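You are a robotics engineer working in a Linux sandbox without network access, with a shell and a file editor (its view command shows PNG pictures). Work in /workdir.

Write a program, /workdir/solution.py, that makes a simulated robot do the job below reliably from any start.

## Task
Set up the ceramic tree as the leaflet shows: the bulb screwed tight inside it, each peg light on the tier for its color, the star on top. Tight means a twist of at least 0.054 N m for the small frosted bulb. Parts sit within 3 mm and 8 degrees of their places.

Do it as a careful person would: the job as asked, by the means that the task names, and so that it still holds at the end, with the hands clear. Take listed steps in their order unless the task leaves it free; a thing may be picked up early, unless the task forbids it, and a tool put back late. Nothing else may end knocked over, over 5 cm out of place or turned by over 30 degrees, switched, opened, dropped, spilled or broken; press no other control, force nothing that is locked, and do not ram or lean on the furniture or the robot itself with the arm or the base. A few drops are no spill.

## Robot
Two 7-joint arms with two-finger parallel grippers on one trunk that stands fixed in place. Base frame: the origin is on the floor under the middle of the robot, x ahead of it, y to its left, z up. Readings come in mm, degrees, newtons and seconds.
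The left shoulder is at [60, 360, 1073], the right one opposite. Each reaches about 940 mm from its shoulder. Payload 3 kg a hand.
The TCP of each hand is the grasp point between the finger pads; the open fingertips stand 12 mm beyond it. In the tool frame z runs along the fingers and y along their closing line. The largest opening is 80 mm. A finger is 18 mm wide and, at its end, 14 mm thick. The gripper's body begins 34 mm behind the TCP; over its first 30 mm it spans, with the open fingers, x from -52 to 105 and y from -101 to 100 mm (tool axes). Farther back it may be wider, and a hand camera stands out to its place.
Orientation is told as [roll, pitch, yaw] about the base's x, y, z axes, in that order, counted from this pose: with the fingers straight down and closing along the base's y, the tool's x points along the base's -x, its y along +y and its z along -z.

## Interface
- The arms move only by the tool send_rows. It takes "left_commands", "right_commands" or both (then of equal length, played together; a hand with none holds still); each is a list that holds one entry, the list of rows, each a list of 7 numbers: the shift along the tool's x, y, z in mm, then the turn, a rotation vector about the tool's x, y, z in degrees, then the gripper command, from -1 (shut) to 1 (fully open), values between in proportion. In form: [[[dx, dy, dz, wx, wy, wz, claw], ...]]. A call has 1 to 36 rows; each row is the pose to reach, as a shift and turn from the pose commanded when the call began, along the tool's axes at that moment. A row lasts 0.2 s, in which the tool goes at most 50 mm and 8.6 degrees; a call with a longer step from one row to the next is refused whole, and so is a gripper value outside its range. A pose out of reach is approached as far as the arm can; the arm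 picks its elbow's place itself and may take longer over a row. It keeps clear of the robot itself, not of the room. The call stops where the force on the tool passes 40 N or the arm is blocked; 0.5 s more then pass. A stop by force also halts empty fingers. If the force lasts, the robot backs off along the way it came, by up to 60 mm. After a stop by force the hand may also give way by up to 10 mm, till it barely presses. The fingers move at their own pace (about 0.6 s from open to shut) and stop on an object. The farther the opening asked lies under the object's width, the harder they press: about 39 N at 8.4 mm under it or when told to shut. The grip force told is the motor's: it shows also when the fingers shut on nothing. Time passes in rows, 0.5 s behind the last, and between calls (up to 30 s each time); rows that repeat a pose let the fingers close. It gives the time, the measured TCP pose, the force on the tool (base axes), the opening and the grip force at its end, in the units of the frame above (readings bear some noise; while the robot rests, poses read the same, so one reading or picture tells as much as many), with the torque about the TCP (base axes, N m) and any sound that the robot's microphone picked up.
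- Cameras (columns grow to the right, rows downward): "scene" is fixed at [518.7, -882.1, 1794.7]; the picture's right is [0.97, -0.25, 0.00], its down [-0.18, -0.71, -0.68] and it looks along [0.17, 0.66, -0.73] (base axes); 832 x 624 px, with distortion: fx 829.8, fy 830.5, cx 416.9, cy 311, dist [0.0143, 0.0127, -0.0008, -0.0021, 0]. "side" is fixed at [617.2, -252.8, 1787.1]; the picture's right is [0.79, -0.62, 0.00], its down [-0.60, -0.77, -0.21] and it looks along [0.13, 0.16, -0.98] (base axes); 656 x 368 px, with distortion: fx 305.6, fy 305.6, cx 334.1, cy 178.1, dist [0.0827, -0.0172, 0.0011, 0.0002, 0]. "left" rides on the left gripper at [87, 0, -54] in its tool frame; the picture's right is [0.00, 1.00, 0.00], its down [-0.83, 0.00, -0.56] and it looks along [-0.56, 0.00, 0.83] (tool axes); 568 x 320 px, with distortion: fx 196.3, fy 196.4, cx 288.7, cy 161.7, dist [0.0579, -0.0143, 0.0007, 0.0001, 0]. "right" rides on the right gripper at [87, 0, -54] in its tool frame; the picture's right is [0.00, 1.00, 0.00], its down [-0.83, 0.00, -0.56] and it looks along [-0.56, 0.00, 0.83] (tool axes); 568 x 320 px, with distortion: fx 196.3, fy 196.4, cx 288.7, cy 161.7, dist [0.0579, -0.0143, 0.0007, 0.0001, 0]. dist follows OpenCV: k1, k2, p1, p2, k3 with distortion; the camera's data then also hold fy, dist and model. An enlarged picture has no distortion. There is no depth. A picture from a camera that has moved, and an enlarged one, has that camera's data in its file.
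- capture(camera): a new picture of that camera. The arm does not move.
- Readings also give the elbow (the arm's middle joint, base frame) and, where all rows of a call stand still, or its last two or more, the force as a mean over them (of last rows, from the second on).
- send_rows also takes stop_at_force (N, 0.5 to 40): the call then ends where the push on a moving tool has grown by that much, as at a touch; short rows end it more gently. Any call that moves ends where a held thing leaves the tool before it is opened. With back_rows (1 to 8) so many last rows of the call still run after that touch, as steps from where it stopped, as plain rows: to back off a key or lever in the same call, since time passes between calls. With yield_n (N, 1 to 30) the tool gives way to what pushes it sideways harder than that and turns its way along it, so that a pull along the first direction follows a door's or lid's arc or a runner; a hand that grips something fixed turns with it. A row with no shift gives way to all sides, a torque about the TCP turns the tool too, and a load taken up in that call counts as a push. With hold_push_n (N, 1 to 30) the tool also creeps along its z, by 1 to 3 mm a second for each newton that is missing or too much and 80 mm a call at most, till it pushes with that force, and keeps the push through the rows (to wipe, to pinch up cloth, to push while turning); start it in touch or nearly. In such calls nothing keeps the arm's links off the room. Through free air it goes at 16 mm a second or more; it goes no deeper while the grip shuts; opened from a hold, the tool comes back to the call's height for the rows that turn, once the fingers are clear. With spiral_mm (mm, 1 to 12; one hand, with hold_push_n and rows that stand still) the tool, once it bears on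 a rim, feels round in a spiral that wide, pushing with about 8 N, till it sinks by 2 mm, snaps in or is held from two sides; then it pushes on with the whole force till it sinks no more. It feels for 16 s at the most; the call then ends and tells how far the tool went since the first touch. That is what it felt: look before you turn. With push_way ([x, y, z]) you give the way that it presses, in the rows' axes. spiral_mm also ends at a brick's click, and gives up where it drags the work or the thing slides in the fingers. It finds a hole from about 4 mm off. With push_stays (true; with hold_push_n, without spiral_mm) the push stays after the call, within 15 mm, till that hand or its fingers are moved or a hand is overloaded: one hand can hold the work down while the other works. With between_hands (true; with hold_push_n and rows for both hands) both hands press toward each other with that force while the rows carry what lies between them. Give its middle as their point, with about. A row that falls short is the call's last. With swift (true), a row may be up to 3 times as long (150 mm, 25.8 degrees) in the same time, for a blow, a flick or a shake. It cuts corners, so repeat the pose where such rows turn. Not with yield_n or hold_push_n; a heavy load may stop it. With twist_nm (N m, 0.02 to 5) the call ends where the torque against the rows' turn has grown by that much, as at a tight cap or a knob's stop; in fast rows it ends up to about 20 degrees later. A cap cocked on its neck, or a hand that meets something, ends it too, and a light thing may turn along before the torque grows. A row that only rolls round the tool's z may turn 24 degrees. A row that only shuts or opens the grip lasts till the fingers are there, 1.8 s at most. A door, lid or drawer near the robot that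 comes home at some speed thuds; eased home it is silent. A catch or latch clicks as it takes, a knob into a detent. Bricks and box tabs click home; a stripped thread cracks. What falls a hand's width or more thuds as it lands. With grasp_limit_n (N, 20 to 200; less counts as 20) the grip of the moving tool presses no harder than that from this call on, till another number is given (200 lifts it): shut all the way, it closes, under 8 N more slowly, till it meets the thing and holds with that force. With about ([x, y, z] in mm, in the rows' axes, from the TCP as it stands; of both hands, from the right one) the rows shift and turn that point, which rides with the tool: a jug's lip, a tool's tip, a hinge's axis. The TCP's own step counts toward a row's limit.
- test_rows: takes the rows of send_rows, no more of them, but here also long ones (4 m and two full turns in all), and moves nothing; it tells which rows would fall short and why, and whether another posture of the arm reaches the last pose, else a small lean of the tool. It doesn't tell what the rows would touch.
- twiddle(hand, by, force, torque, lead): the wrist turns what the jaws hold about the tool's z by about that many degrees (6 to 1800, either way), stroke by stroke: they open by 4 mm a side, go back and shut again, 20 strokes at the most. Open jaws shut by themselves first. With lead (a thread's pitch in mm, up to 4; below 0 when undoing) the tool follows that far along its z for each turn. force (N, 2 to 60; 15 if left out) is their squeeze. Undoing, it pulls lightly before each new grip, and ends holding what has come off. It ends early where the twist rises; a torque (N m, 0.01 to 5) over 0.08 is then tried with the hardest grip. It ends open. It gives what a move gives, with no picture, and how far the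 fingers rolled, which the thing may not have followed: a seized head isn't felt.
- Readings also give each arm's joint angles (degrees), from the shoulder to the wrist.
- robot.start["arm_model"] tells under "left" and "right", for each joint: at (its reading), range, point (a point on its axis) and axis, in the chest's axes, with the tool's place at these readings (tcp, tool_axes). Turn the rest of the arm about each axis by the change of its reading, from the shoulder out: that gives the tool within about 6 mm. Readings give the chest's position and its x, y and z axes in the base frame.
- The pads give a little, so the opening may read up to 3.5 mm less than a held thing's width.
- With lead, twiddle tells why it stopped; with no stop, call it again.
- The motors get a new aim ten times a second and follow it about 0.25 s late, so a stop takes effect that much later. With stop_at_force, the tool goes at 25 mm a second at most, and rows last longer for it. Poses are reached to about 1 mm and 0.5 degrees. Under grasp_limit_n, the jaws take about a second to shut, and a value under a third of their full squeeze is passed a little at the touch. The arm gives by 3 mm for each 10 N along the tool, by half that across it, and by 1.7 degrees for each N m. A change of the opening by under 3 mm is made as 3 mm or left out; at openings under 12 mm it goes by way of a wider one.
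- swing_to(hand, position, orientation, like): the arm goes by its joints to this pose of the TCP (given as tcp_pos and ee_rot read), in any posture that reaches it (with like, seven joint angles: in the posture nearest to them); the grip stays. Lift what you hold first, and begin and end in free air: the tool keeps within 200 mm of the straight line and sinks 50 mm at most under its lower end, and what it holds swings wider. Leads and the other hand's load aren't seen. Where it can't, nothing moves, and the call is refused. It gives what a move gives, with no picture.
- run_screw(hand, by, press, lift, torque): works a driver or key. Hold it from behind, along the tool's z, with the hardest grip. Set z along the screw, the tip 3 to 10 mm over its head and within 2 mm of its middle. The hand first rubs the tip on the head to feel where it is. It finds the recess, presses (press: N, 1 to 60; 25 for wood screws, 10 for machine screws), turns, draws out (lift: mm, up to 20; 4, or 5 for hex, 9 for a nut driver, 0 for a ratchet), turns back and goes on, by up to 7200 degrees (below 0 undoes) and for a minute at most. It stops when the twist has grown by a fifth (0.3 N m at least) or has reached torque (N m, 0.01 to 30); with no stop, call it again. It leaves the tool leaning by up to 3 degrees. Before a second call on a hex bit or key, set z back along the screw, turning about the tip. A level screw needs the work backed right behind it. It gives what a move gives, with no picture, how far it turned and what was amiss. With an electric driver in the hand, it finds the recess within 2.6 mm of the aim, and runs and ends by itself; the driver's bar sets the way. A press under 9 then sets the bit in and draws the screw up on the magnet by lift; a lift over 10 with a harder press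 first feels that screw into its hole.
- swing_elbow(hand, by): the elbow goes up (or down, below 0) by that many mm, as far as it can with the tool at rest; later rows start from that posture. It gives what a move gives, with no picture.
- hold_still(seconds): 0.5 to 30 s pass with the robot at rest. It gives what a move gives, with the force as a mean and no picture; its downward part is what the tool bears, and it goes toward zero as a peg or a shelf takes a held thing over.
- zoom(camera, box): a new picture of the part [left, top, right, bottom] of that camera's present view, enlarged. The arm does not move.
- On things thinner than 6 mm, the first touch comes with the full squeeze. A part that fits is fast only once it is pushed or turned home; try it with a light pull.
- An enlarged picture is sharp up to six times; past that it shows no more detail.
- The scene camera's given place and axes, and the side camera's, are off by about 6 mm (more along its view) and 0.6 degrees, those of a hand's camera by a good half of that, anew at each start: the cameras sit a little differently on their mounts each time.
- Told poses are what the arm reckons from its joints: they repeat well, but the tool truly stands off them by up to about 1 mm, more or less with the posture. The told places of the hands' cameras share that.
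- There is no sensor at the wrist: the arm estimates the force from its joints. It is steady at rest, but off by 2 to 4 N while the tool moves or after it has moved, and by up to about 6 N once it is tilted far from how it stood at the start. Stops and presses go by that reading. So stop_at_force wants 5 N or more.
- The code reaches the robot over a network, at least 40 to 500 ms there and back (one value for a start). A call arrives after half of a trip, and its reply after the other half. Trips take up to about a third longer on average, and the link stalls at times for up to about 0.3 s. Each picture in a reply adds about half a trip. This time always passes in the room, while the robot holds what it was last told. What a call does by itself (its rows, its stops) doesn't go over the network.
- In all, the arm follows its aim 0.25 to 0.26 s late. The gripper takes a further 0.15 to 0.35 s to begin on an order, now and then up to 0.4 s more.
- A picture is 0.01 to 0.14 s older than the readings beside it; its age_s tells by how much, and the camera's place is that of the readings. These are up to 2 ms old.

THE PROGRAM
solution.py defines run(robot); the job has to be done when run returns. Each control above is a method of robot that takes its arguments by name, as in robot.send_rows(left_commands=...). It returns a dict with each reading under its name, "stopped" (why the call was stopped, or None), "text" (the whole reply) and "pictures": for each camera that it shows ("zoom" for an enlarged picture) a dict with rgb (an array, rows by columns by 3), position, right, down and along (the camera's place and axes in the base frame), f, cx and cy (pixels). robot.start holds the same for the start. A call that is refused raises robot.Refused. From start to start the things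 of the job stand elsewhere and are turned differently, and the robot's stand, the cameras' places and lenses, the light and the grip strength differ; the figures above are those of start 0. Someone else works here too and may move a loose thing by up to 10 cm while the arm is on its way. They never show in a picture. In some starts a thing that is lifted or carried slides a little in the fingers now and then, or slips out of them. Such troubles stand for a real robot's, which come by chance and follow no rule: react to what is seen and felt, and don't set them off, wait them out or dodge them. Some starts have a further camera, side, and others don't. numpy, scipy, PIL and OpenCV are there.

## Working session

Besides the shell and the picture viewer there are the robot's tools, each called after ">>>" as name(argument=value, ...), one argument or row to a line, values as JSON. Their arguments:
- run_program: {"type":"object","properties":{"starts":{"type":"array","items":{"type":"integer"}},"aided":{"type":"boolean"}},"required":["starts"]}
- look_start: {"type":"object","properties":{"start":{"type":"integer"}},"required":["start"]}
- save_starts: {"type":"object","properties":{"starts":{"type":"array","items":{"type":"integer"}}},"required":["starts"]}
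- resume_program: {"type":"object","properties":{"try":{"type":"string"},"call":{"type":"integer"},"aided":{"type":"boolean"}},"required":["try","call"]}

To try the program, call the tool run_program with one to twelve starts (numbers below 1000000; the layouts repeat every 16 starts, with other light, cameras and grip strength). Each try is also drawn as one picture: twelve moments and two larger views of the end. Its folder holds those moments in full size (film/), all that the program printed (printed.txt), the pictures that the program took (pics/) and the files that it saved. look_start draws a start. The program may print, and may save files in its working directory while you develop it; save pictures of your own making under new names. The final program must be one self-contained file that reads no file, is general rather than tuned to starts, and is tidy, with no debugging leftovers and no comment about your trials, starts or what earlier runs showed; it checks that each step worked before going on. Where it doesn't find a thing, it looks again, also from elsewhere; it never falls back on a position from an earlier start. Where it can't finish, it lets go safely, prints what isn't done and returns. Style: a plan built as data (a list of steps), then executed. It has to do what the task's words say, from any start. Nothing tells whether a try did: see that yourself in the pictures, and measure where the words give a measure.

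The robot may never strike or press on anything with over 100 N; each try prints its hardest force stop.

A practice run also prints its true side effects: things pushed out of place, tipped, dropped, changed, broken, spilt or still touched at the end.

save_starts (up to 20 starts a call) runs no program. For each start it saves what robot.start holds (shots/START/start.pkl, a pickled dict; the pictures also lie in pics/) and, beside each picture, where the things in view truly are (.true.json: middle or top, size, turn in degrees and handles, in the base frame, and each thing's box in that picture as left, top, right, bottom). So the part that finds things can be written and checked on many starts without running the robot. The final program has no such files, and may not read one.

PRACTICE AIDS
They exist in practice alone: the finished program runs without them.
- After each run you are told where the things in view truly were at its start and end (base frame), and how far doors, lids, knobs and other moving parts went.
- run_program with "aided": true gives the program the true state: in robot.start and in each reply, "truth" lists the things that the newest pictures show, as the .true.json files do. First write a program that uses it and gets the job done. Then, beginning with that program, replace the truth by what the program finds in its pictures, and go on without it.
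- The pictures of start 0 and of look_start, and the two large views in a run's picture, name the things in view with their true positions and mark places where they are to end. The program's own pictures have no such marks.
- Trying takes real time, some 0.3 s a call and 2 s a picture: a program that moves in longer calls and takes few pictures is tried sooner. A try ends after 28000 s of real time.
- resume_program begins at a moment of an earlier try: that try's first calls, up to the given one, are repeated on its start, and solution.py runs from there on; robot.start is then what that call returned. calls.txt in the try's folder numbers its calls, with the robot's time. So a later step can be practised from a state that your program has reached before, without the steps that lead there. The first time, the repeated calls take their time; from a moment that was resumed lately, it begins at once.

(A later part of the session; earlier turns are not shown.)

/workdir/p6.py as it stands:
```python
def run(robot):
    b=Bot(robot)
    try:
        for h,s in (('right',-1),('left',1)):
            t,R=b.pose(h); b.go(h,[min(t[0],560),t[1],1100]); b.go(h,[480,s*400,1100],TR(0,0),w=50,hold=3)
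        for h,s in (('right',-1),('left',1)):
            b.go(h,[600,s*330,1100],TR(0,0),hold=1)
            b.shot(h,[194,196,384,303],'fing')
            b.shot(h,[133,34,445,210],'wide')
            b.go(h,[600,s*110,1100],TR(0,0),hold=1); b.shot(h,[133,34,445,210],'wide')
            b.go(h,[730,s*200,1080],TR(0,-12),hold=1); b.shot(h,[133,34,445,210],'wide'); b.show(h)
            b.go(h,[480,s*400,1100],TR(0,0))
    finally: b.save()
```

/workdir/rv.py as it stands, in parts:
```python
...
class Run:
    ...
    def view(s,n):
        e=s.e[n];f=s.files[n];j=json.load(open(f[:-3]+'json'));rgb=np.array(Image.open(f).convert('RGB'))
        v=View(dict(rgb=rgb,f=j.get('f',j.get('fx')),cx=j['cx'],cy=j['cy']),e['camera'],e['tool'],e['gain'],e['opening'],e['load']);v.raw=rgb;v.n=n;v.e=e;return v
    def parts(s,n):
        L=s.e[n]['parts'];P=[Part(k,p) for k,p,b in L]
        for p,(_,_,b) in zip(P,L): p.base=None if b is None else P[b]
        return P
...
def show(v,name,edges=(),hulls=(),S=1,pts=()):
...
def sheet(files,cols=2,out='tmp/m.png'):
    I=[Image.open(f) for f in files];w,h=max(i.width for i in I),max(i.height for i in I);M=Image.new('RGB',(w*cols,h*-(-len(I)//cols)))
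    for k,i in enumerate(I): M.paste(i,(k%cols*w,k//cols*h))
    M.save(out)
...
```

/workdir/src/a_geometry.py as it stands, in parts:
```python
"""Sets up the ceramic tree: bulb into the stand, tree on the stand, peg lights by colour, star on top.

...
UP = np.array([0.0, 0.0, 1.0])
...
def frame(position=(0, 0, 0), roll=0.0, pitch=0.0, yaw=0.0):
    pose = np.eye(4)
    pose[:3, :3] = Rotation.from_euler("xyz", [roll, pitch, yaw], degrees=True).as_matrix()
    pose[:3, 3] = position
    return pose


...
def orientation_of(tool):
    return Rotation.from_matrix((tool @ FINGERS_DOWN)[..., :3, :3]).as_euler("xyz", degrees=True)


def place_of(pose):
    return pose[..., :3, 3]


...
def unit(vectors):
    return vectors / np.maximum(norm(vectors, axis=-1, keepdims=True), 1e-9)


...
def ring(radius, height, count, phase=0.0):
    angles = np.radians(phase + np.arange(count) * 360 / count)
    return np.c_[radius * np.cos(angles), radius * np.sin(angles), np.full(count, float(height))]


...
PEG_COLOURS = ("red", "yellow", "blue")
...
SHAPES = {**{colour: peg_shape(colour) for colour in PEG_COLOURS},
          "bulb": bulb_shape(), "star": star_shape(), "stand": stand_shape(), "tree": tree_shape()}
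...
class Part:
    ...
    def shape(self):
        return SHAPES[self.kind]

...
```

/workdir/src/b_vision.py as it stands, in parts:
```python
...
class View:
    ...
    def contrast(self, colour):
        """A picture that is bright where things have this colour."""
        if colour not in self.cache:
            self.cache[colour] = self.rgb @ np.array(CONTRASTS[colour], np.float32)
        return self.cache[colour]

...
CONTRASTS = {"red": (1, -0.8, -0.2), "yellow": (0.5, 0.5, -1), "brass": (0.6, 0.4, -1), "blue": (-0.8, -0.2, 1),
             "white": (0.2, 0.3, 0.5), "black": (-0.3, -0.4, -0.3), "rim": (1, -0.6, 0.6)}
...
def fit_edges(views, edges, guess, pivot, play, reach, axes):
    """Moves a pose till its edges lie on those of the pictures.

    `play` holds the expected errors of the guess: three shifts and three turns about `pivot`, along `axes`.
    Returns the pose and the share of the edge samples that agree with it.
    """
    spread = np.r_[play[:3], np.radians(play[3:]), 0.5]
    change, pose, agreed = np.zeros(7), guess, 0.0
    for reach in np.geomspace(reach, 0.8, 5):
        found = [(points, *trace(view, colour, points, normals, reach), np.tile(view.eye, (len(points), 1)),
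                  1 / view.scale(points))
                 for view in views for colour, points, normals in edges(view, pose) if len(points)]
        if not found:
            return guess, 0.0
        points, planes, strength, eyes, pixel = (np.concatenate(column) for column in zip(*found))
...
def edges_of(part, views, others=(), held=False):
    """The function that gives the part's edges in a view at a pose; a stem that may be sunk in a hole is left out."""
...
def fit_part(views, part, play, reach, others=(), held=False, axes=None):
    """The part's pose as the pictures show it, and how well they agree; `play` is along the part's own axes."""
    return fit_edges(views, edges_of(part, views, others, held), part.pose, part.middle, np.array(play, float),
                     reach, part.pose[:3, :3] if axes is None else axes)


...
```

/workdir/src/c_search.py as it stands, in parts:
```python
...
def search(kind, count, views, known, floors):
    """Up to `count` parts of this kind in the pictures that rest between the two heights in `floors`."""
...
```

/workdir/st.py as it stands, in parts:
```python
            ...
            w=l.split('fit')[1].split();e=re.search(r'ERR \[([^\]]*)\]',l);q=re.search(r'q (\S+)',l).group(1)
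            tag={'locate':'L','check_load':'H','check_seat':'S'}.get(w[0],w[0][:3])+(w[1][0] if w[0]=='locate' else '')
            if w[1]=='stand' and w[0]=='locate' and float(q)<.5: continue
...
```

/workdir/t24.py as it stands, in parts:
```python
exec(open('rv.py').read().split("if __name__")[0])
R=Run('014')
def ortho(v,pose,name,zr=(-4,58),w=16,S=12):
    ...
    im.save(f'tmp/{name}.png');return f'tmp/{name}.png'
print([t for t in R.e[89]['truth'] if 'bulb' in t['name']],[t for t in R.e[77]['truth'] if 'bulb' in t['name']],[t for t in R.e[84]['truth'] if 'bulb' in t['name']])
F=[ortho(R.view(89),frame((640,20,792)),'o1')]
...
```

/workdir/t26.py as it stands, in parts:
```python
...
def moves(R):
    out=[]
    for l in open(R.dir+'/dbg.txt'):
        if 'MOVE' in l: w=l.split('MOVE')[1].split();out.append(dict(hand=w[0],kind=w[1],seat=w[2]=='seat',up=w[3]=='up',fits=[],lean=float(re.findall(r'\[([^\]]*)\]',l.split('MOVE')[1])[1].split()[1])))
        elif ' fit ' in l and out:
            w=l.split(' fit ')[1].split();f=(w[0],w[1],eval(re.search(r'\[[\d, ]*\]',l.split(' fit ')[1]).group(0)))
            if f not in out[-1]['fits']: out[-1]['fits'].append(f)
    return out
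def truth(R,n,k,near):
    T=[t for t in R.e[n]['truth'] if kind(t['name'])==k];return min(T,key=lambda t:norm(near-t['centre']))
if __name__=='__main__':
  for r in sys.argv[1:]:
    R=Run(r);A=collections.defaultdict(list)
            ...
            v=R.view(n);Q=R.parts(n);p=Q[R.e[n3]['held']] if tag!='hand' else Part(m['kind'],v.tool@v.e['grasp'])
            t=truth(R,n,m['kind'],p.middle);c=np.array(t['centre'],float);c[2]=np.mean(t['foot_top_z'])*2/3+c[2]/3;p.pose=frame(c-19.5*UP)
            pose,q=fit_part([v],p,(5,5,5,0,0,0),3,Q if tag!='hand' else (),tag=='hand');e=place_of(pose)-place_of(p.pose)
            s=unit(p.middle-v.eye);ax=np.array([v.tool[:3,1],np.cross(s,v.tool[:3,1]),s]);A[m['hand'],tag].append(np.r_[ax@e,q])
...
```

View /workdir/tmp/m.png

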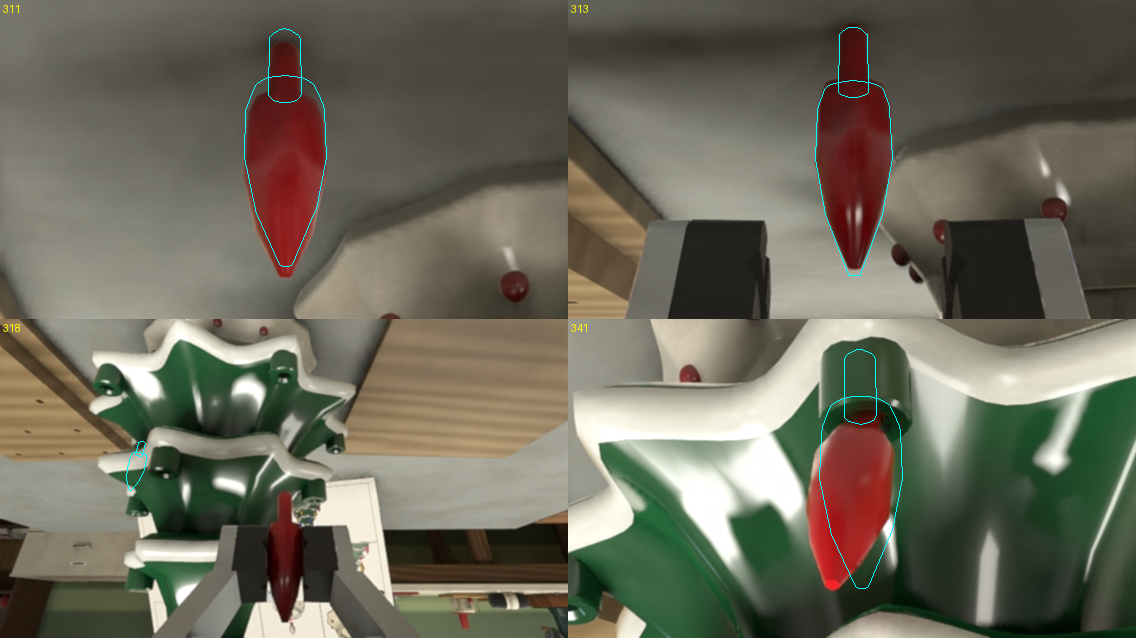

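```bash
cd /workdir && cat > t27.py <<'EOF'
exec(open('t26.py').read().split("if __name__=='__main__':\n  for")[0])
SRC=''.join(open(f).read() for f in sorted(glob.glob('src/[ab]*.py')))
D=[]
for r in sys.argv[1:]:
    R=Run(r)
    for m in moves(R):
        if m['kind'] not in PEG_COLOURS or not m['up'] or m['lean']>-19 or len(m['fits'])<3: continue
        n1,n2=m['fits'][1][2];H=[f[2][0] for f in m['fits'] if f[0]=='check_load'];k=R.e[H[0]]['held'];row=[]
        for n in [n1,n2]+H[:2]:
            v=R.view(n);Q=R.parts(n);p=Q[k] if n not in H else Part(m['kind'],v.tool@v.e['grasp'])
            t=truth(R,n,m['kind'],p.middle);c=np.array(t['centre'],float);c[2]=np.mean(t['foot_top_z'])*2/3+c[2]/3;p.pose=frame(c-19.5*UP);row.append((v,p,Q if n not in H else (),n in H))
        D.append((r+m['hand'][0],m['kind'],row))
def bench(name,*subs):
    s=SRC
    for a,b in subs: assert a in s,a;s=s.replace(a,b)
    G={};exec(s,G);E=[]
    for tag,kd,row in D:
        e=[]
        for v,p,Q,held in row:
            w=G['View'].__new__(G['View']);w.__dict__.update(v.__dict__);w.cache={};p2=G['Part'](p.kind,p.pose)
            pose,q=G['fit_part']([w],p2,(5,5,5,0,0,0),2.5,[x for x in Q if x is not p],held);e.append(unit(p.middle-v.eye)@(place_of(pose)-place_of(p.pose)))
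        E.append((e+[np.nan])[:4])
    E=np.array(E);print(f'{name:24s} mean',np.nanmean(E,0).round(2).tolist(),'sd',np.nanstd(E,0).round(2).tolist(),'far-near %.2f h1-h2 %.2f'%(np.std(E[:,0]-E[:,1]),np.nanstd(E[:,2]-E[:,3])),'by colour',[np.nanmean(E[[d[1]==c for d in D]]).round(1).item() for c in PEG_COLOURS]);return E
if __name__=='__main__':
  E=bench('now');print(E.round(1).T)
  B='np.radians(play[3:]), 0.5]'
  for b in(0.01,1.5,4): bench(f'bias {b}',(B,f'np.radians(play[3:]), {b}]'))
  C='self.cache[colour] = self.rgb @ np.array(CONTRASTS[colour], np.float32)'
  for b in(0.5,2):
    bench(f'norm {b}',(B,f'np.radians(play[3:]), {b}]'),(C,'self.cache[colour] = self.rgb @ np.array(CONTRASTS[colour], np.float32) / (self.rgb.max(2)+0.25)'))
    bench(f'sqrt {b}',(B,f'np.radians(play[3:]), {b}]'),(C,'self.cache[colour] = np.sqrt(self.rgb) @ np.array(CONTRASTS[colour], np.float32)*1.5'))
EOF
python t27.py 015_start1 015_start8
```

```text
now                      mean [0.03, 0.73, 0.7, 0.53] sd [1.41, 1.72, 1.08, 0.45] far-near 1.61 h1-h2 0.77 by colour [0.8, 0.1, 0.5]
[[-0.2 -1.3  2.  -0.   1.5 -1.  -0.7  0.3 -1.7 -1.7  0.9  0.8  0.6 -0.3 -2.5 -0.6 -1.4  1.1  0.2  3.   1.  -1.4 -0.9  3.3  0.9  1.2 -0.8 -1.1]
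 [ 7.5 -0.5  1.3  1.2  1.9 -0.6 -0.1  0.3 -0.4 -1.8  1.   1.5  1.2  0.8 -3.1 -0.1  0.1  1.6  1.4  1.6  1.9  0.  -0.6  0.7  1.6  0.9  0.7  0.3]
 [ 0.7  1.3  1.   1.5  0.5  1.1  1.   0.4  0.5 -0.4 -0.7  1.5  0.3  2.5  0.2 -2.3  0.1  3.4  1.2  2.   0.6  0.2 -0.5  0.6 -0.7  0.8  2.   0.9]
 [ nan  nan  0.9 -0.3  0.7  0.5 -0.2  0.2  0.6  0.5  0.6  0.6  1.   1.   nan  nan  0.7  nan  1.2  1.   0.3  0.5 -0.5  0.2  0.2  1.1  1.   0.6]]
bias 0.01                mean [-1.51, 0.24, 1.01, 0.29] sd [1.26, 3.75, 1.27, 0.35] far-near 3.86 h1-h2 0.58 by colour [0.3, -0.3, -0.2]
bias 1.5                 mean [2.63, 1.35, 0.67, 0.58] sd [2.21, 4.39, 1.18, 0.5] far-near 3.15 h1-h2 0.83 by colour [1.4, 0.9, 1.8]
bias 4                   mean [3.42, 1.69, 0.67, 0.58] sd [2.7, 4.55, 1.19, 0.51] far-near 3.19 h1-h2 0.84 by colour [1.6, 1.2, 2.1]
norm 0.5                 mean [0.2, 1.11, 0.16, -0.02] sd [1.35, 1.68, 1.46, 0.74] far-near 1.34 h1-h2 1.14 by colour [0.9, -0.1, 0.1]
sqrt 0.5                 mean [0.67, 1.37, 0.04, 0.15] sd [1.46, 1.81, 1.22, 0.52] far-near 1.61 h1-h2 1.17 by colour [0.9, 0.4, 0.3]
norm 2                   mean [2.13, 1.66, 0.01, -0.08] sd [2.49, 4.5, 1.93, 0.99] far-near 3.62 h1-h2 1.61 by colour [1.2, 0.4, 1.3]
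sqrt 2                   mean [2.29, 1.44, -0.21, -0.01] sd [2.59, 4.53, 1.6, 0.65] far-near 3.65 h1-h2 1.51 by colour [1.0, 0.7, 1.1]
```

```bash
cd /workdir && cat > t28.py <<'EOF'
exec(open('t27.py').read().split("if __name__=='__main__':\n  E=")[0])
A='above = part.shape.sunk if part.upright and not held else -1.0'
B='np.radians(play[3:]), 0.5]'
C='self.cache[colour] = self.rgb @ np.array(CONTRASTS[colour], np.float32)'
N=(C,'self.cache[colour] = self.rgb @ np.array(CONTRASTS[colour], np.float32) / (self.rgb.max(2)+0.25)')
S=(A,'above = 10.5 if part.upright and not held and part.pose[2,3]>755 else -1.0')
E=bench('shoulder',(A,'above = 10.5 if part.upright and not held else -1.0'))
E=bench('stem',S);print(E.round(1).T[:2]);print(np.array([d[2][0][1].pose[2,3]>755 for d in D])*1.)
for b in(0.2,1.0): bench(f'stem b{b}',S,(B,f'np.radians(play[3:]), {b}]'))
bench('stem norm',S,N)
bench('all',(A,'above=-1'))
EOF
python t28.py 015_start1 015_start8
```

```text
shoulder                 mean [0.76, 1.07, 0.7, 0.53] sd [0.89, 1.7, 1.08, 0.45] far-near 1.57 h1-h2 0.77 by colour [0.9, 0.3, 1.0]
stem                     mean [-0.19, 0.49, 0.7, 0.53] sd [1.1, 1.75, 1.08, 0.45] far-near 1.48 h1-h2 0.77 by colour [0.6, 0.1, 0.4]
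[[ 0.4 -0.3 -0.2 -0.6  1.6  0.2 -0.  -1.2  0.3  0.6  1.1  0.3  0.1  1.  -2.6  0.5 -1.9 -0.7 -0.3  2.4 -0.9  0.5 -2.4  0.1 -0.5 -0.5 -1.7 -1. ]
 [ 7.4  0.   0.   0.1  1.9  0.4 -0.   0.8  0.9 -0.1  0.3  0.   0.3  2.2 -3.5  0.8 -0.6  1.7  0.1  2.7  0.3  1.  -0.6 -0.9  0.3 -1.2 -0.2 -0.3]]
[0. 0. 0. 0. 1. 0. 0. 0. 1. 1. 0. 0. 0. 1. 0. 0. 0. 0. 0. 0. 0. 1. 0. 0. 0. 0. 0. 0.]
stem b0.2                mean [-0.6, 0.62, 0.84, 0.41] sd [0.9, 2.9, 0.99, 0.36] far-near 3.03 h1-h2 0.62 by colour [0.6, -0.1, 0.3]
stem b1.0                mean [0.36, 0.54, 0.67, 0.57] sd [1.84, 1.67, 1.15, 0.49] far-near 1.16 h1-h2 0.82 by colour [0.7, 0.3, 0.6]
stem norm                mean [-0.69, 0.26, 0.16, -0.02] sd [1.38, 1.95, 1.46, 0.74] far-near 1.43 h1-h2 1.14 by colour [0.4, -0.3, -0.5]
all                      mean [-0.3, 0.44, 0.7, 0.53] sd [1.04, 1.73, 1.08, 0.45] far-near 1.47 h1-h2 0.77 by colour [0.6, -0.0, 0.4]
```

```bash
cd /workdir && cat > t29.py <<'EOF'
exec(open('t27.py').read().split("if __name__=='__main__':\n  E=")[0])
F=[]
for i,j in((0,1),(14,1),(14,0),(19,1),(17,2),(15,2)):
    v,p,Q,held=D[i][2][j];pose,q=fit_part([v],p,(5,5,5,0,0,0),2.5,Q,True);print(D[i][0],v.n,q,place_of(pose)-place_of(p.pose))
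    F.append(show(v,f'e{i}{j}',list(edges_of(p,[v],Q,True)(v,pose))))
sheet(F)
EOF
python t29.py 015_start1 015_start8
```

```text
015_start1l 29 0.8988664 [ 2.3 -6.7 -2. ]
015_start8l 29 0.81587577 [-2.8  0.7  3. ]
015_start8l 27 0.931701 [-1.4  0.1  2.8]
015_start8l 415 0.71662676 [ 3.  -0.6  0.5]
015_start8l 318 0.82464224 [ 3.5  0.1 -0. ]
015_start8l 49 0.89093703 [-1.6  1.2  1.7]
```

View /workdir/tmp/m.png

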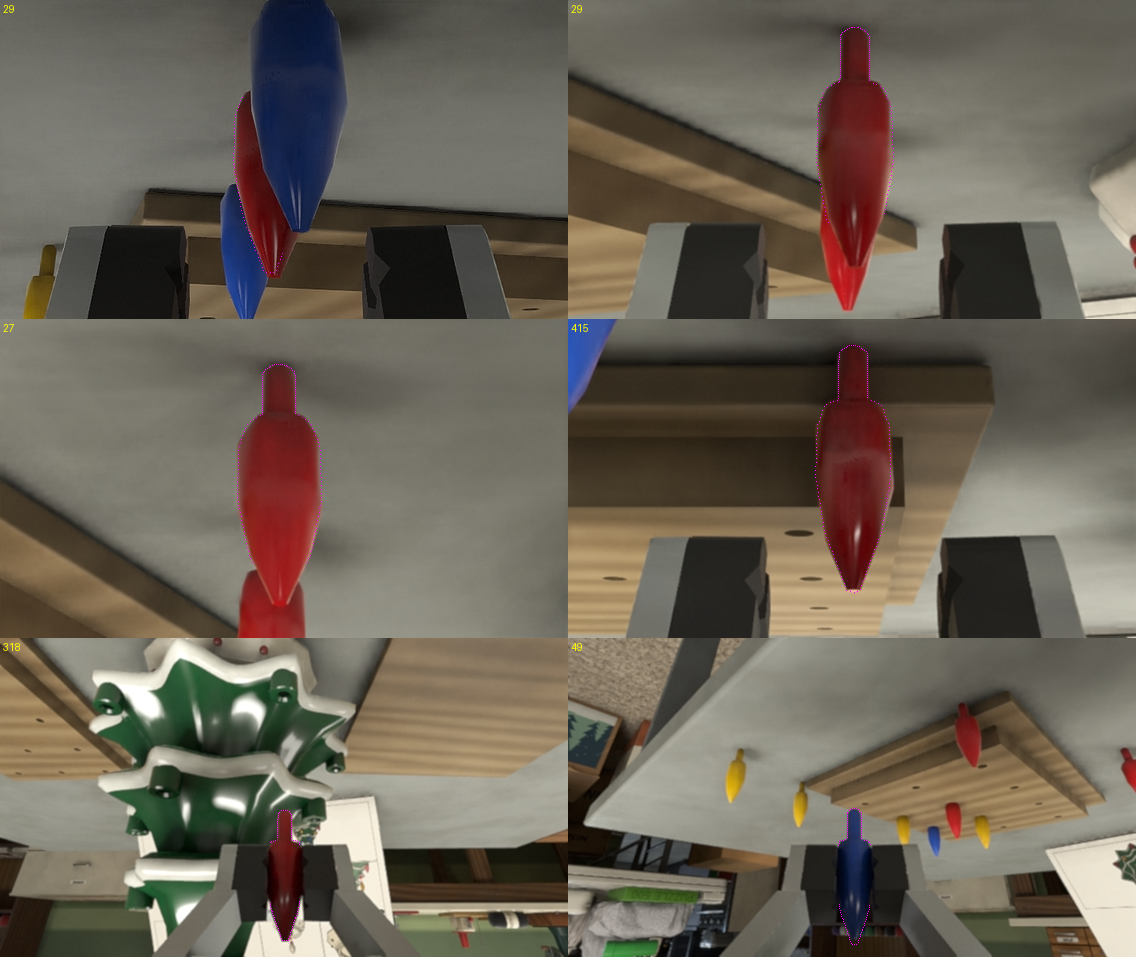

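```bash
cd /workdir && for d in runs/015_start1 runs/015_start8; do python - $d <<'EOF'
import sys,re,numpy as np
L=open(sys.argv[1]+'/dbg.txt').read().split('\n');seq=[];prev=None
for l in L:
    m=re.search(r'send_rows \w \[([^\]]*)\] \[([^\]]*)\] w (\S+) F \[([^\]]*)\] Tz (\S+)',l)
    if 'twiddle r' in l or 'twiddle l' in l or 'locate bulb' in l: print(l[:150])
    if m:
        yaw=float(m.group(2).split()[2]);p=np.array(m.group(1).split(),float)
        if prev is not None and 2<prev-yaw<4: seq.append((yaw,float(m.group(5)),p[2],'push' in l,int(l[1:5])))
        else:
            if len(seq)>5: s=np.array(seq);print(int(s[0,4]),'push' if s[0,3] else 'free','yaw %.0f..%.0f z %.1f..%.1f mean %.3f sd %.3f'%(s[0,0],s[-1,0],s[0,2],s[-1,2],s[:,1].mean(),s[:,1].std()),s[:,1])
            seq=[]
        prev=yaw
EOF
done; cat > t30.py <<'EOF'
exec(open('t24.py').read().split("print([t")[0].replace("R=Run('014')",""))
F=[]
for r,ns in(('015_start1',(533,535)),('015_start8',(618,620))):
    R=Run(r);N=[n for n in R.e if ns[0]-2<=n<=ns[1]+1];print(N)
    for n in N[-2:]:
        v=R.view(n);t=[t for t in R.e[n]['truth'] if 'star' in t['name']][0];print(t,v.eye,orientation_of(v.tool));pose=frame((*t['centre'][:2],t['foot_top_z'][0]),yaw=t['yaw']);s=Part('star',pose)
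        F.append(show(v,f's{n}',list(edges_of(s,[v],(),True)(v,pose))))
sheet(F)
EOF
python t30.py
```

```text
[  75  141.4]   fit locate bulb [75] q 0.84 moved [ 1.4 -1.6  2.9] turn [-0.4 -0.2 -0.6] ERR [ 1.3 -2.5  3. ] tilt 99.6/100
[  77  143.6]   fit locate bulb [75, 77] q 0.90 moved [-0.1 -0.1  0.4] turn [-2.7 -0.5  0.1] ERR [ 1.2 -2.6  3.6] tilt 102.3/100
[  93  185.1]   fit locate bulb [93] q 0.82 moved [ 0.8  1.7 -2.7] turn [0. 0. 0.] ERR [-1.2 -0.6 -0.2] tilt 0.0/0
[  95  187.2]   fit locate bulb [93, 95] q 0.89 moved [-0.4  0.4 -0.9] turn [0. 0. 0.] ERR [-1.6 -0.1 -1.1] tilt 0.0/0
[  97  229.2]      twiddle r [638.8  18.1 821.2] [-0.1  0.  84.7] w 34.2 F [-1.4 -2.2 -1. ] Tz -0.01 {'hand': 'right', 'by': 605.3165787746435, 'force
100 free yaw 148..115 z 819.4..819.5 mean -0.028 sd 0.068 [ 0.08  0.04 -0.02 -0.1  -0.1  -0.09  0.    0.06 -0.1  -0.12 -0.01  0.02]
115 push yaw 39..7 z 819.3..818.8 mean -0.018 sd 0.044 [ 0.02  0.04 -0.08  0.   -0.09 -0.05  0.    0.01  0.05 -0.01 -0.04 -0.06]
131 push yaw 39..6 z 814.9..814.4 mean -0.008 sd 0.061 [ 0.05 -0.01 -0.05 -0.02 -0.07 -0.07 -0.01  0.02  0.1   0.1  -0.06 -0.08]
[ 163  346.2]   fit locate bulb [163] q 0.93 moved [-2.4 -1.5 -4.4] turn [0. 0. 0.] ERR [-1.6  0.5 -1.6] tilt 0.0/0
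[ 165  348.4]   fit locate bulb [163, 165] q 0.95 moved [-0. -0. -0.] turn [0. 0. 0.] ERR [-1.6  0.5 -1.7] tilt 0.0/0
168 free yaw 147..114 z 816.6..816.5 mean 0.089 sd 0.075 [0.2  0.13 0.04 0.03 0.14 0.   0.03 0.19 0.05 0.   0.2  0.06]
183 push yaw 39..6 z 816.7..816.2 mean -0.015 sd 0.129 [ 0.02  0.06  0.04  0.11  0.11  0.11  0.05  0.07 -0.15 -0.28 -0.17 -0.15]
[ 215  435.0]   fit locate bulb [215] q 0.90 moved [-0.2  0.5 -1.9] turn [0. 0. 0.] ERR [-2.   0.4 -2.5] tilt 0.0/0
[ 217  437.1]   fit locate bulb [215, 217] q 0.93 moved [ 0.7 -0.6  1.6] turn [0. 0. 0.] ERR [-1.3 -0.2 -1. ] tilt 0.0/0
220 free yaw 132..99 z 816.8..816.5 mean 0.019 sd 0.080 [ 0.12  0.13 -0.02  0.    0.05 -0.14 -0.07 -0.07  0.    0.08  0.06  0.09]
235 push yaw 24..-10 z 813.5..811.5 mean 0.222 sd 0.040 [0.24 0.19 0.23 0.27 0.18 0.19 0.19 0.21 0.18 0.2  0.28 0.3 ]
[ 251  486.7]   fit locate bulb [249, 251] q 0.90 moved [ 0.4 -0.2  0.9] turn [0. 0. 0.] ERR [-0.8  0.6 -1.4] tilt 0.0/0
[ 105  230.5]   fit locate bulb [105] q 0.81 moved [-0.4  1.  -0.6] turn [ 0.2 -0.6 -0.1] ERR [ 2.   1.1 -0.2] tilt 90.2/90
[ 107  233.3]   fit locate bulb [105, 107] q 0.83 moved [ 0.4 -0.  -0.9] turn [ 0.2 -0.7 -0.1] ERR [ 2.4  1.1 -1. ] tilt 90.9/90
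[ 135  295.6]   fit locate bulb [135] q 0.97 moved [-1.  -0.2  0.7] turn [-0.3 -1.1 -0.5] ERR [ 0.8 -0.3  1.2] tilt 92.0/90
[ 137  298.5]   fit locate bulb [135, 137] q 0.96 moved [ 0.2 -0.  -0.2] turn [0.  0.1 0. ] ERR [ 1.  -0.4  1. ] tilt 91.9/90
[ 151  328.7]   fit locate bulb [151] q 0.93 moved [-0.5  1.4 -3.5] turn [0. 0. 0.] ERR [-0.5  0.1 -0.9] tilt 0.0/0
[ 153  331.5]   fit locate bulb [151, 153] q 0.90 moved [ 0.6 -0.3  1. ] turn [0. 0. 0.] ERR [ 0.1 -0.2  0.1] tilt 0.0/0
[ 155  376.9]      twiddle r [709.8  -2.  819.4] [  0.    0.2 -80.8] w 34.2 F [ 0.  -1.1 -0.7] Tz -0.01 {'hand': 'right', 'by': 755.4732121141674, 'fo
159 free yaw 132..99 z 818.9..818.5 mean 0.098 sd 0.042 [0.11 0.09 0.14 0.13 0.12 0.15 0.11 0.03 0.05 0.03 0.15 0.07]
174 push yaw 24..-9 z 818.4..818.0 mean 0.062 sd 0.046 [ 0.1   0.14  0.12  0.03  0.06  0.09  0.08  0.08 -0.01  0.01  0.01  0.03]
190 push yaw 24..-9 z 814.0..813.3 mean 0.155 sd 0.029 [0.15 0.18 0.14 0.21 0.18 0.19 0.16 0.14 0.12 0.15 0.11 0.13]
[ 222  520.3]   fit locate bulb [222] q 0.85 moved [ 0.3 -1.5 -4.9] turn [0. 0. 0.] ERR [-0.2 -0.2  0.4] tilt 0.0/0
[ 224  523.0]   fit locate bulb [222, 224] q 0.93 moved [-0.2  0.4 -0.6] turn [0. 0. 0.] ERR [-0.4  0.1 -0.3] tilt 0.0/0
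227 free yaw 132..99 z 817.2..817.5 mean 0.113 sd 0.058 [0.23 0.16 0.13 0.1  0.12 0.03 0.01 0.14 0.17 0.09 0.09 0.08]
242 push yaw 25..-8 z 814.0..811.8 mean 0.267 sd 0.075 [0.36 0.29 0.19 0.23 0.14 0.13 0.33 0.32 0.31 0.35 0.29 0.26]
[ 258  583.2]   fit locate bulb [256, 258] q 0.89 moved [-0.1  0.3  0.3] turn [0. 0. 0.] ERR [ 0.4 -0.5 -0.8] tilt 0.0/0
[533, 535]
{'name': 'gold tree star', 'centre': [601.0, 177.0, 791.0], 'size': [42.0, 12.0, 59.0], 'yaw': -92.0, 'tilt': 0, 'foot_top_z': [762.0, 821.0]} [605.2 265.7 937.1] [ -0.    0.1 -91.7]
{'name': 'gold tree star', 'centre': [601.0, 177.0, 791.0], 'size': [42.0, 12.0, 59.0], 'yaw': -92.0, 'tilt': 0, 'foot_top_z': [762.0, 821.0]} [604.4 263.5 876.8] [  0.    0.1 -92.2]
[618, 620]
{'name': 'gold tree star', 'centre': [622.0, 181.0, 791.0], 'size': [42.0, 12.0, 59.0], 'yaw': -96.0, 'tilt': 0, 'foot_top_z': [762.0, 821.0]} [610.9  68.1 901.7] [ -0.1 -15.1  84.1]
{'name': 'gold tree star', 'centre': [622.0, 181.0, 791.0], 'size': [42.0, 12.0, 59.0], 'yaw': -96.0, 'tilt': 0, 'foot_top_z': [762.0, 821.0]} [610.4  85.6 844. ] [  0.  -15.   84.1]
```

View /workdir/tmp/m.png

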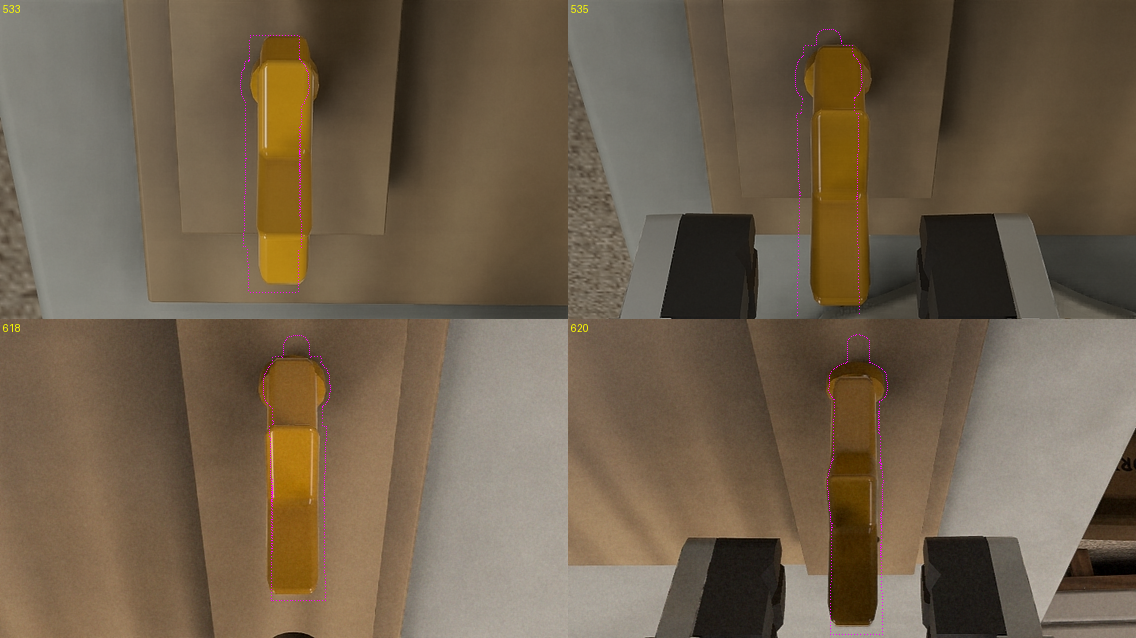

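```bash
cd /workdir && for d in runs/015_start1 runs/015_start8; do grep -A1 "hold_push" $d/dbg.txt | grep -B2 "w 3[0-9]\." | cut -c1-130; echo; done; grep -n "hold_still\|def \|Tz\|torque" p6.py | head -30
```

```text
[ 125  267.6]      send_rows r [639.9  19.6 818.9] [ 0.1 -0.4  9.6] w 21.3 F [ 0.2 -1.9  6.4] Tz -0.04 {'hold_push_n': 7}  
[ 126  268.6]      send_rows r [639.9  19.6 818.8] [ 0.1 -0.2  6.6] w 21.3 F [ 0.7 -1.3  8.3] Tz -0.06 {'hold_push_n': 7}  
[ 127  270.9]      send_rows r [640.   19.6 818.9] [ 0.1 -0.1  6.7] w 36.1 F [ 1.2 -0.3  0.4] Tz -0.05   
--
[ 141  295.8]      send_rows r [640.   19.3 814.4] [ 0.  -0.3  9.3] w 21.3 F [ 3.1 -1.5  7.4] Tz -0.06 {'hold_push_n': 7}  
[ 142  296.9]      send_rows r [640.   19.2 814.4] [-0.1 -0.2  6.2] w 21.3 F [ 3.  -3.2  7.3] Tz -0.08 {'hold_push_n': 7}  
[ 143  298.9]      send_rows r [640.   19.2 814.4] [ 0.  -0.2  6.1] w 36.5 F [ 0.7 -0.3  0. ] Tz -0.06   
--
[ 193  385.2]      send_rows r [639.1  19.7 816.3] [ 0.4 -0.5  9.3] w 21.3 F [ 2.8 -1.4  8.1] Tz -0.17 {'hold_push_n': 7}  
[ 194  386.3]      send_rows r [639.1  19.7 816.2] [ 0.4 -0.4  6.4] w 21.3 F [ 4.2 -1.6  8.3] Tz -0.15 {'hold_push_n': 7}  
[ 195  388.4]      send_rows r [639.2  19.6 816.3] [ 0.4 -0.4  6.4] w 36.5 F [1.4 0.5 0.4] Tz -0.14   
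--
[ 245  474.7]      send_rows r [637.8  19.  811.7] [ 0.8  0.3 -6.4] w 21.3 F [ 0.9 -0.8  5.3] Tz 0.28 {'hold_push_n': 7}  
[ 246  475.8]      send_rows r [637.9  19.  811.5] [ 0.7  0.4 -9.5] w 21.3 F [-0.4 -0.4  6.8] Tz 0.3 {'hold_push_n': 7}  
[ 247  477.9]      send_rows r [637.9  18.9 811.5] [ 0.7  0.4 -9.5] w 36.5 F [-1.1  2.3  0.5] Tz 0.17   

[ 184  430.7]      send_rows r [711.7  -0.8 818. ] [-0.3 -0.3 -6.2] w 21.1 F [-1.2 -1.8  6.8] Tz 0.01 {'hold_push_n': 7}  
[ 185  432.0]      send_rows r [711.8  -1.  818. ] [-0.1 -0.1 -9.2] w 21.1 F [-0.6 -2.4  6.9] Tz 0.03 {'hold_push_n': 7}  
[ 186  434.6]      send_rows r [711.8  -1.  818. ] [-0.  -0.1 -9.2] w 36.2 F [ 0.6 -0.7 -0.8] Tz 0.04   
--
[ 200  463.9]      send_rows r [711.5  -1.  813.4] [-0.2 -0.2 -5.8] w 21.4 F [ 3.  -2.4  6.4] Tz 0.11 {'hold_push_n': 7}  
[ 201  465.3]      send_rows r [711.5  -1.1 813.3] [-0.1 -0.2 -9. ] w 21.4 F [ 4.  -3.2  7.9] Tz 0.13 {'hold_push_n': 7}  
[ 202  467.8]      send_rows r [711.6  -0.8 813.4] [-0.1 -0.2 -9.1] w 36.5 F [1.4 0.1 0. ] Tz 0.14   
--
[ 252  569.7]      send_rows r [711.1  -0.7 812. ] [ 0.2 -0.1 -5.8] w 21.4 F [ 2.5 -1.8  5.4] Tz 0.29 {'hold_push_n': 7}  
[ 253  571.1]      send_rows r [711.1  -0.7 811.8] [ 0.1 -0.1 -8.5] w 21.4 F [ 1.9 -1.4  4.3] Tz 0.26 {'hold_push_n': 7}  
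[ 254  573.7]      send_rows r [711.1  -0.8 811.8] [ 0.2 -0.2 -8.8] w 36.3 F [-0.4 -0.2 -1.5] Tz 0.17   

1:def run(robot):
```

```bash
cd /workdir && cat > t31.py <<'EOF'
exec(open('t26.py').read().split("if __name__=='__main__':\n  for")[0])
D=[]
for r in('015_start1','015_start8'):
    R=Run(r)
    for m in moves(R):
        if m['kind']!='star': continue
        for who,k,ns in m['fits']:
            if k!='star': continue
            n=ns[-1];v=R.view(n);t=[t for t in R.e[n]['truth'] if 'star' in t['name']][0];D.append((v,frame((*t['centre'][:2],(t['foot_top_z'][0]+t['foot_top_z'][1]-59)/2),yaw=t['yaw']),who=='check_load'))
def shape(R=22,mid=37.6,th=4,tt=4,rn=10,cut=0):
    middle=np.array([0,0,mid]);tips,notches=ring(R,0,5,90)[:,[0,2,1]],ring(rn,0,5,54)[:,[0,2,1]];P=[]
    for k in range(5):
        a=np.array([tips[k],notches[k],notches[(k+1)%5],[0,0,0]]);inner=a*[[1-cut/R],[1],[1],[1]]
        P.append(('yellow',middle+np.vstack([inner+[0,th,0],inner-[0,th,0],tips[k]+[0,tt,0],tips[k]-[0,tt,0]])))
    return P+SHAPES['star'].pieces[5:]
def test(**k):
    SHAPES['star'].pieces=shape(**k);E=[]
    for v,p,held in D:
        s=Part('star',p);pose,q=fit_part([v],s,(4,4,4,0,0,2),2.5,(),held);e=place_of(pose)-place_of(p);w=unit(s.middle-v.eye);E.append([w@e,np.cross(w,v.tool[:3,1])@e,q])
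    E=np.array(E);print(k,'mean',E.mean(0).round(2).tolist(),'sd',E.std(0).round(2).tolist(),E[:,0])
test()
for R_ in(21.5,21,20.5):
  for mid in(37.6,37.2):
    test(R=R_,mid=mid,tt=3.2,cut=1.5)
test(R=21,mid=37.2,tt=3.2,cut=1.5,th=3.75);test(R=21,mid=37.2,tt=3.2,cut=1.5,th=4.2);test(R=21,mid=37.2,tt=3.2,cut=1.5,rn=11)
EOF
python t31.py
```

```text
{} mean [4.64, -0.77, 0.85] sd [1.6, 0.68, 0.08] [6.9 5.1 1.9 2.4 6.4 6.2 2.8 3.  5.4 6.  5.1 4.6 3.2 5.9]
{'R': 21.5, 'mid': 37.6, 'tt': 3.2, 'cut': 1.5} mean [2.73, -0.61, 0.9] sd [1.79, 0.63, 0.11] [ 2.5  2.  -2.4  2.9  2.7  3.2  1.7  1.9  2.9  3.1  5.   4.4  2.7  5.6]
{'R': 21.5, 'mid': 37.2, 'tt': 3.2, 'cut': 1.5} mean [2.49, -0.44, 0.91] sd [1.4, 0.76, 0.09] [2.2 1.7 0.5 1.6 2.3 2.9 0.8 1.  2.5 2.3 4.8 4.4 2.6 5.3]
{'R': 21, 'mid': 37.6, 'tt': 3.2, 'cut': 1.5} mean [1.16, -0.5, 0.91] sd [1.9, 0.71, 0.09] [-1.7 -0.3  0.2  1.  -1.3  0.6  0.6  0.9 -0.5  1.6  4.5  4.3  2.7  3.7]
{'R': 21, 'mid': 37.2, 'tt': 3.2, 'cut': 1.5} mean [0.54, -0.25, 0.91] sd [2.01, 0.73, 0.09] [-2.  -1.1 -0.9 -0.9 -1.6  0.3 -0.3 -0.  -0.9  1.1  4.2  3.4  2.7  3.5]
{'R': 20.5, 'mid': 37.6, 'tt': 3.2, 'cut': 1.5} mean [-0.16, -0.27, 0.9] sd [2.86, 0.74, 0.08] [-5.6  0.8 -1.3 -0.8 -5.1 -0.9 -0.5 -0.3 -3.1  1.9  3.8  3.3  2.8  2.7]
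{'R': 20.5, 'mid': 37.2, 'tt': 3.2, 'cut': 1.5} mean [-0.6, -0.04, 0.9] sd [3.0, 0.81, 0.08] [-5.8  0.3 -2.4 -1.3 -5.4 -1.8 -1.5 -1.2 -3.4  2.3  3.9  2.8  2.7  2.5]
{'R': 21, 'mid': 37.2, 'tt': 3.2, 'cut': 1.5, 'th': 3.75} mean [0.42, -0.33, 0.92] sd [0.69, 0.58, 0.09] [-0.4 -0.2 -0.1  0.8 -0.1  1.2  0.2  0.4  0.4 -0.1 -0.1  2.2  1.2  0.4]
{'R': 21, 'mid': 37.2, 'tt': 3.2, 'cut': 1.5, 'th': 4.2} mean [1.27, -0.19, 0.88] sd [3.75, 0.99, 0.09] [-2.6 -1.9 -1.7 -1.7 -2.2 -0.  -0.8 -0.5 -1.4  7.9  7.8  4.4  4.7  5.7]
{'R': 21, 'mid': 37.2, 'tt': 3.2, 'cut': 1.5, 'rn': 11} mean [0.74, -0.23, 0.91] sd [2.37, 0.77, 0.09] [-2.2 -0.9 -1.1 -1.2 -1.8  0.2 -0.3  0.  -1.2  3.3  4.5  3.9  2.7  4.3]
```

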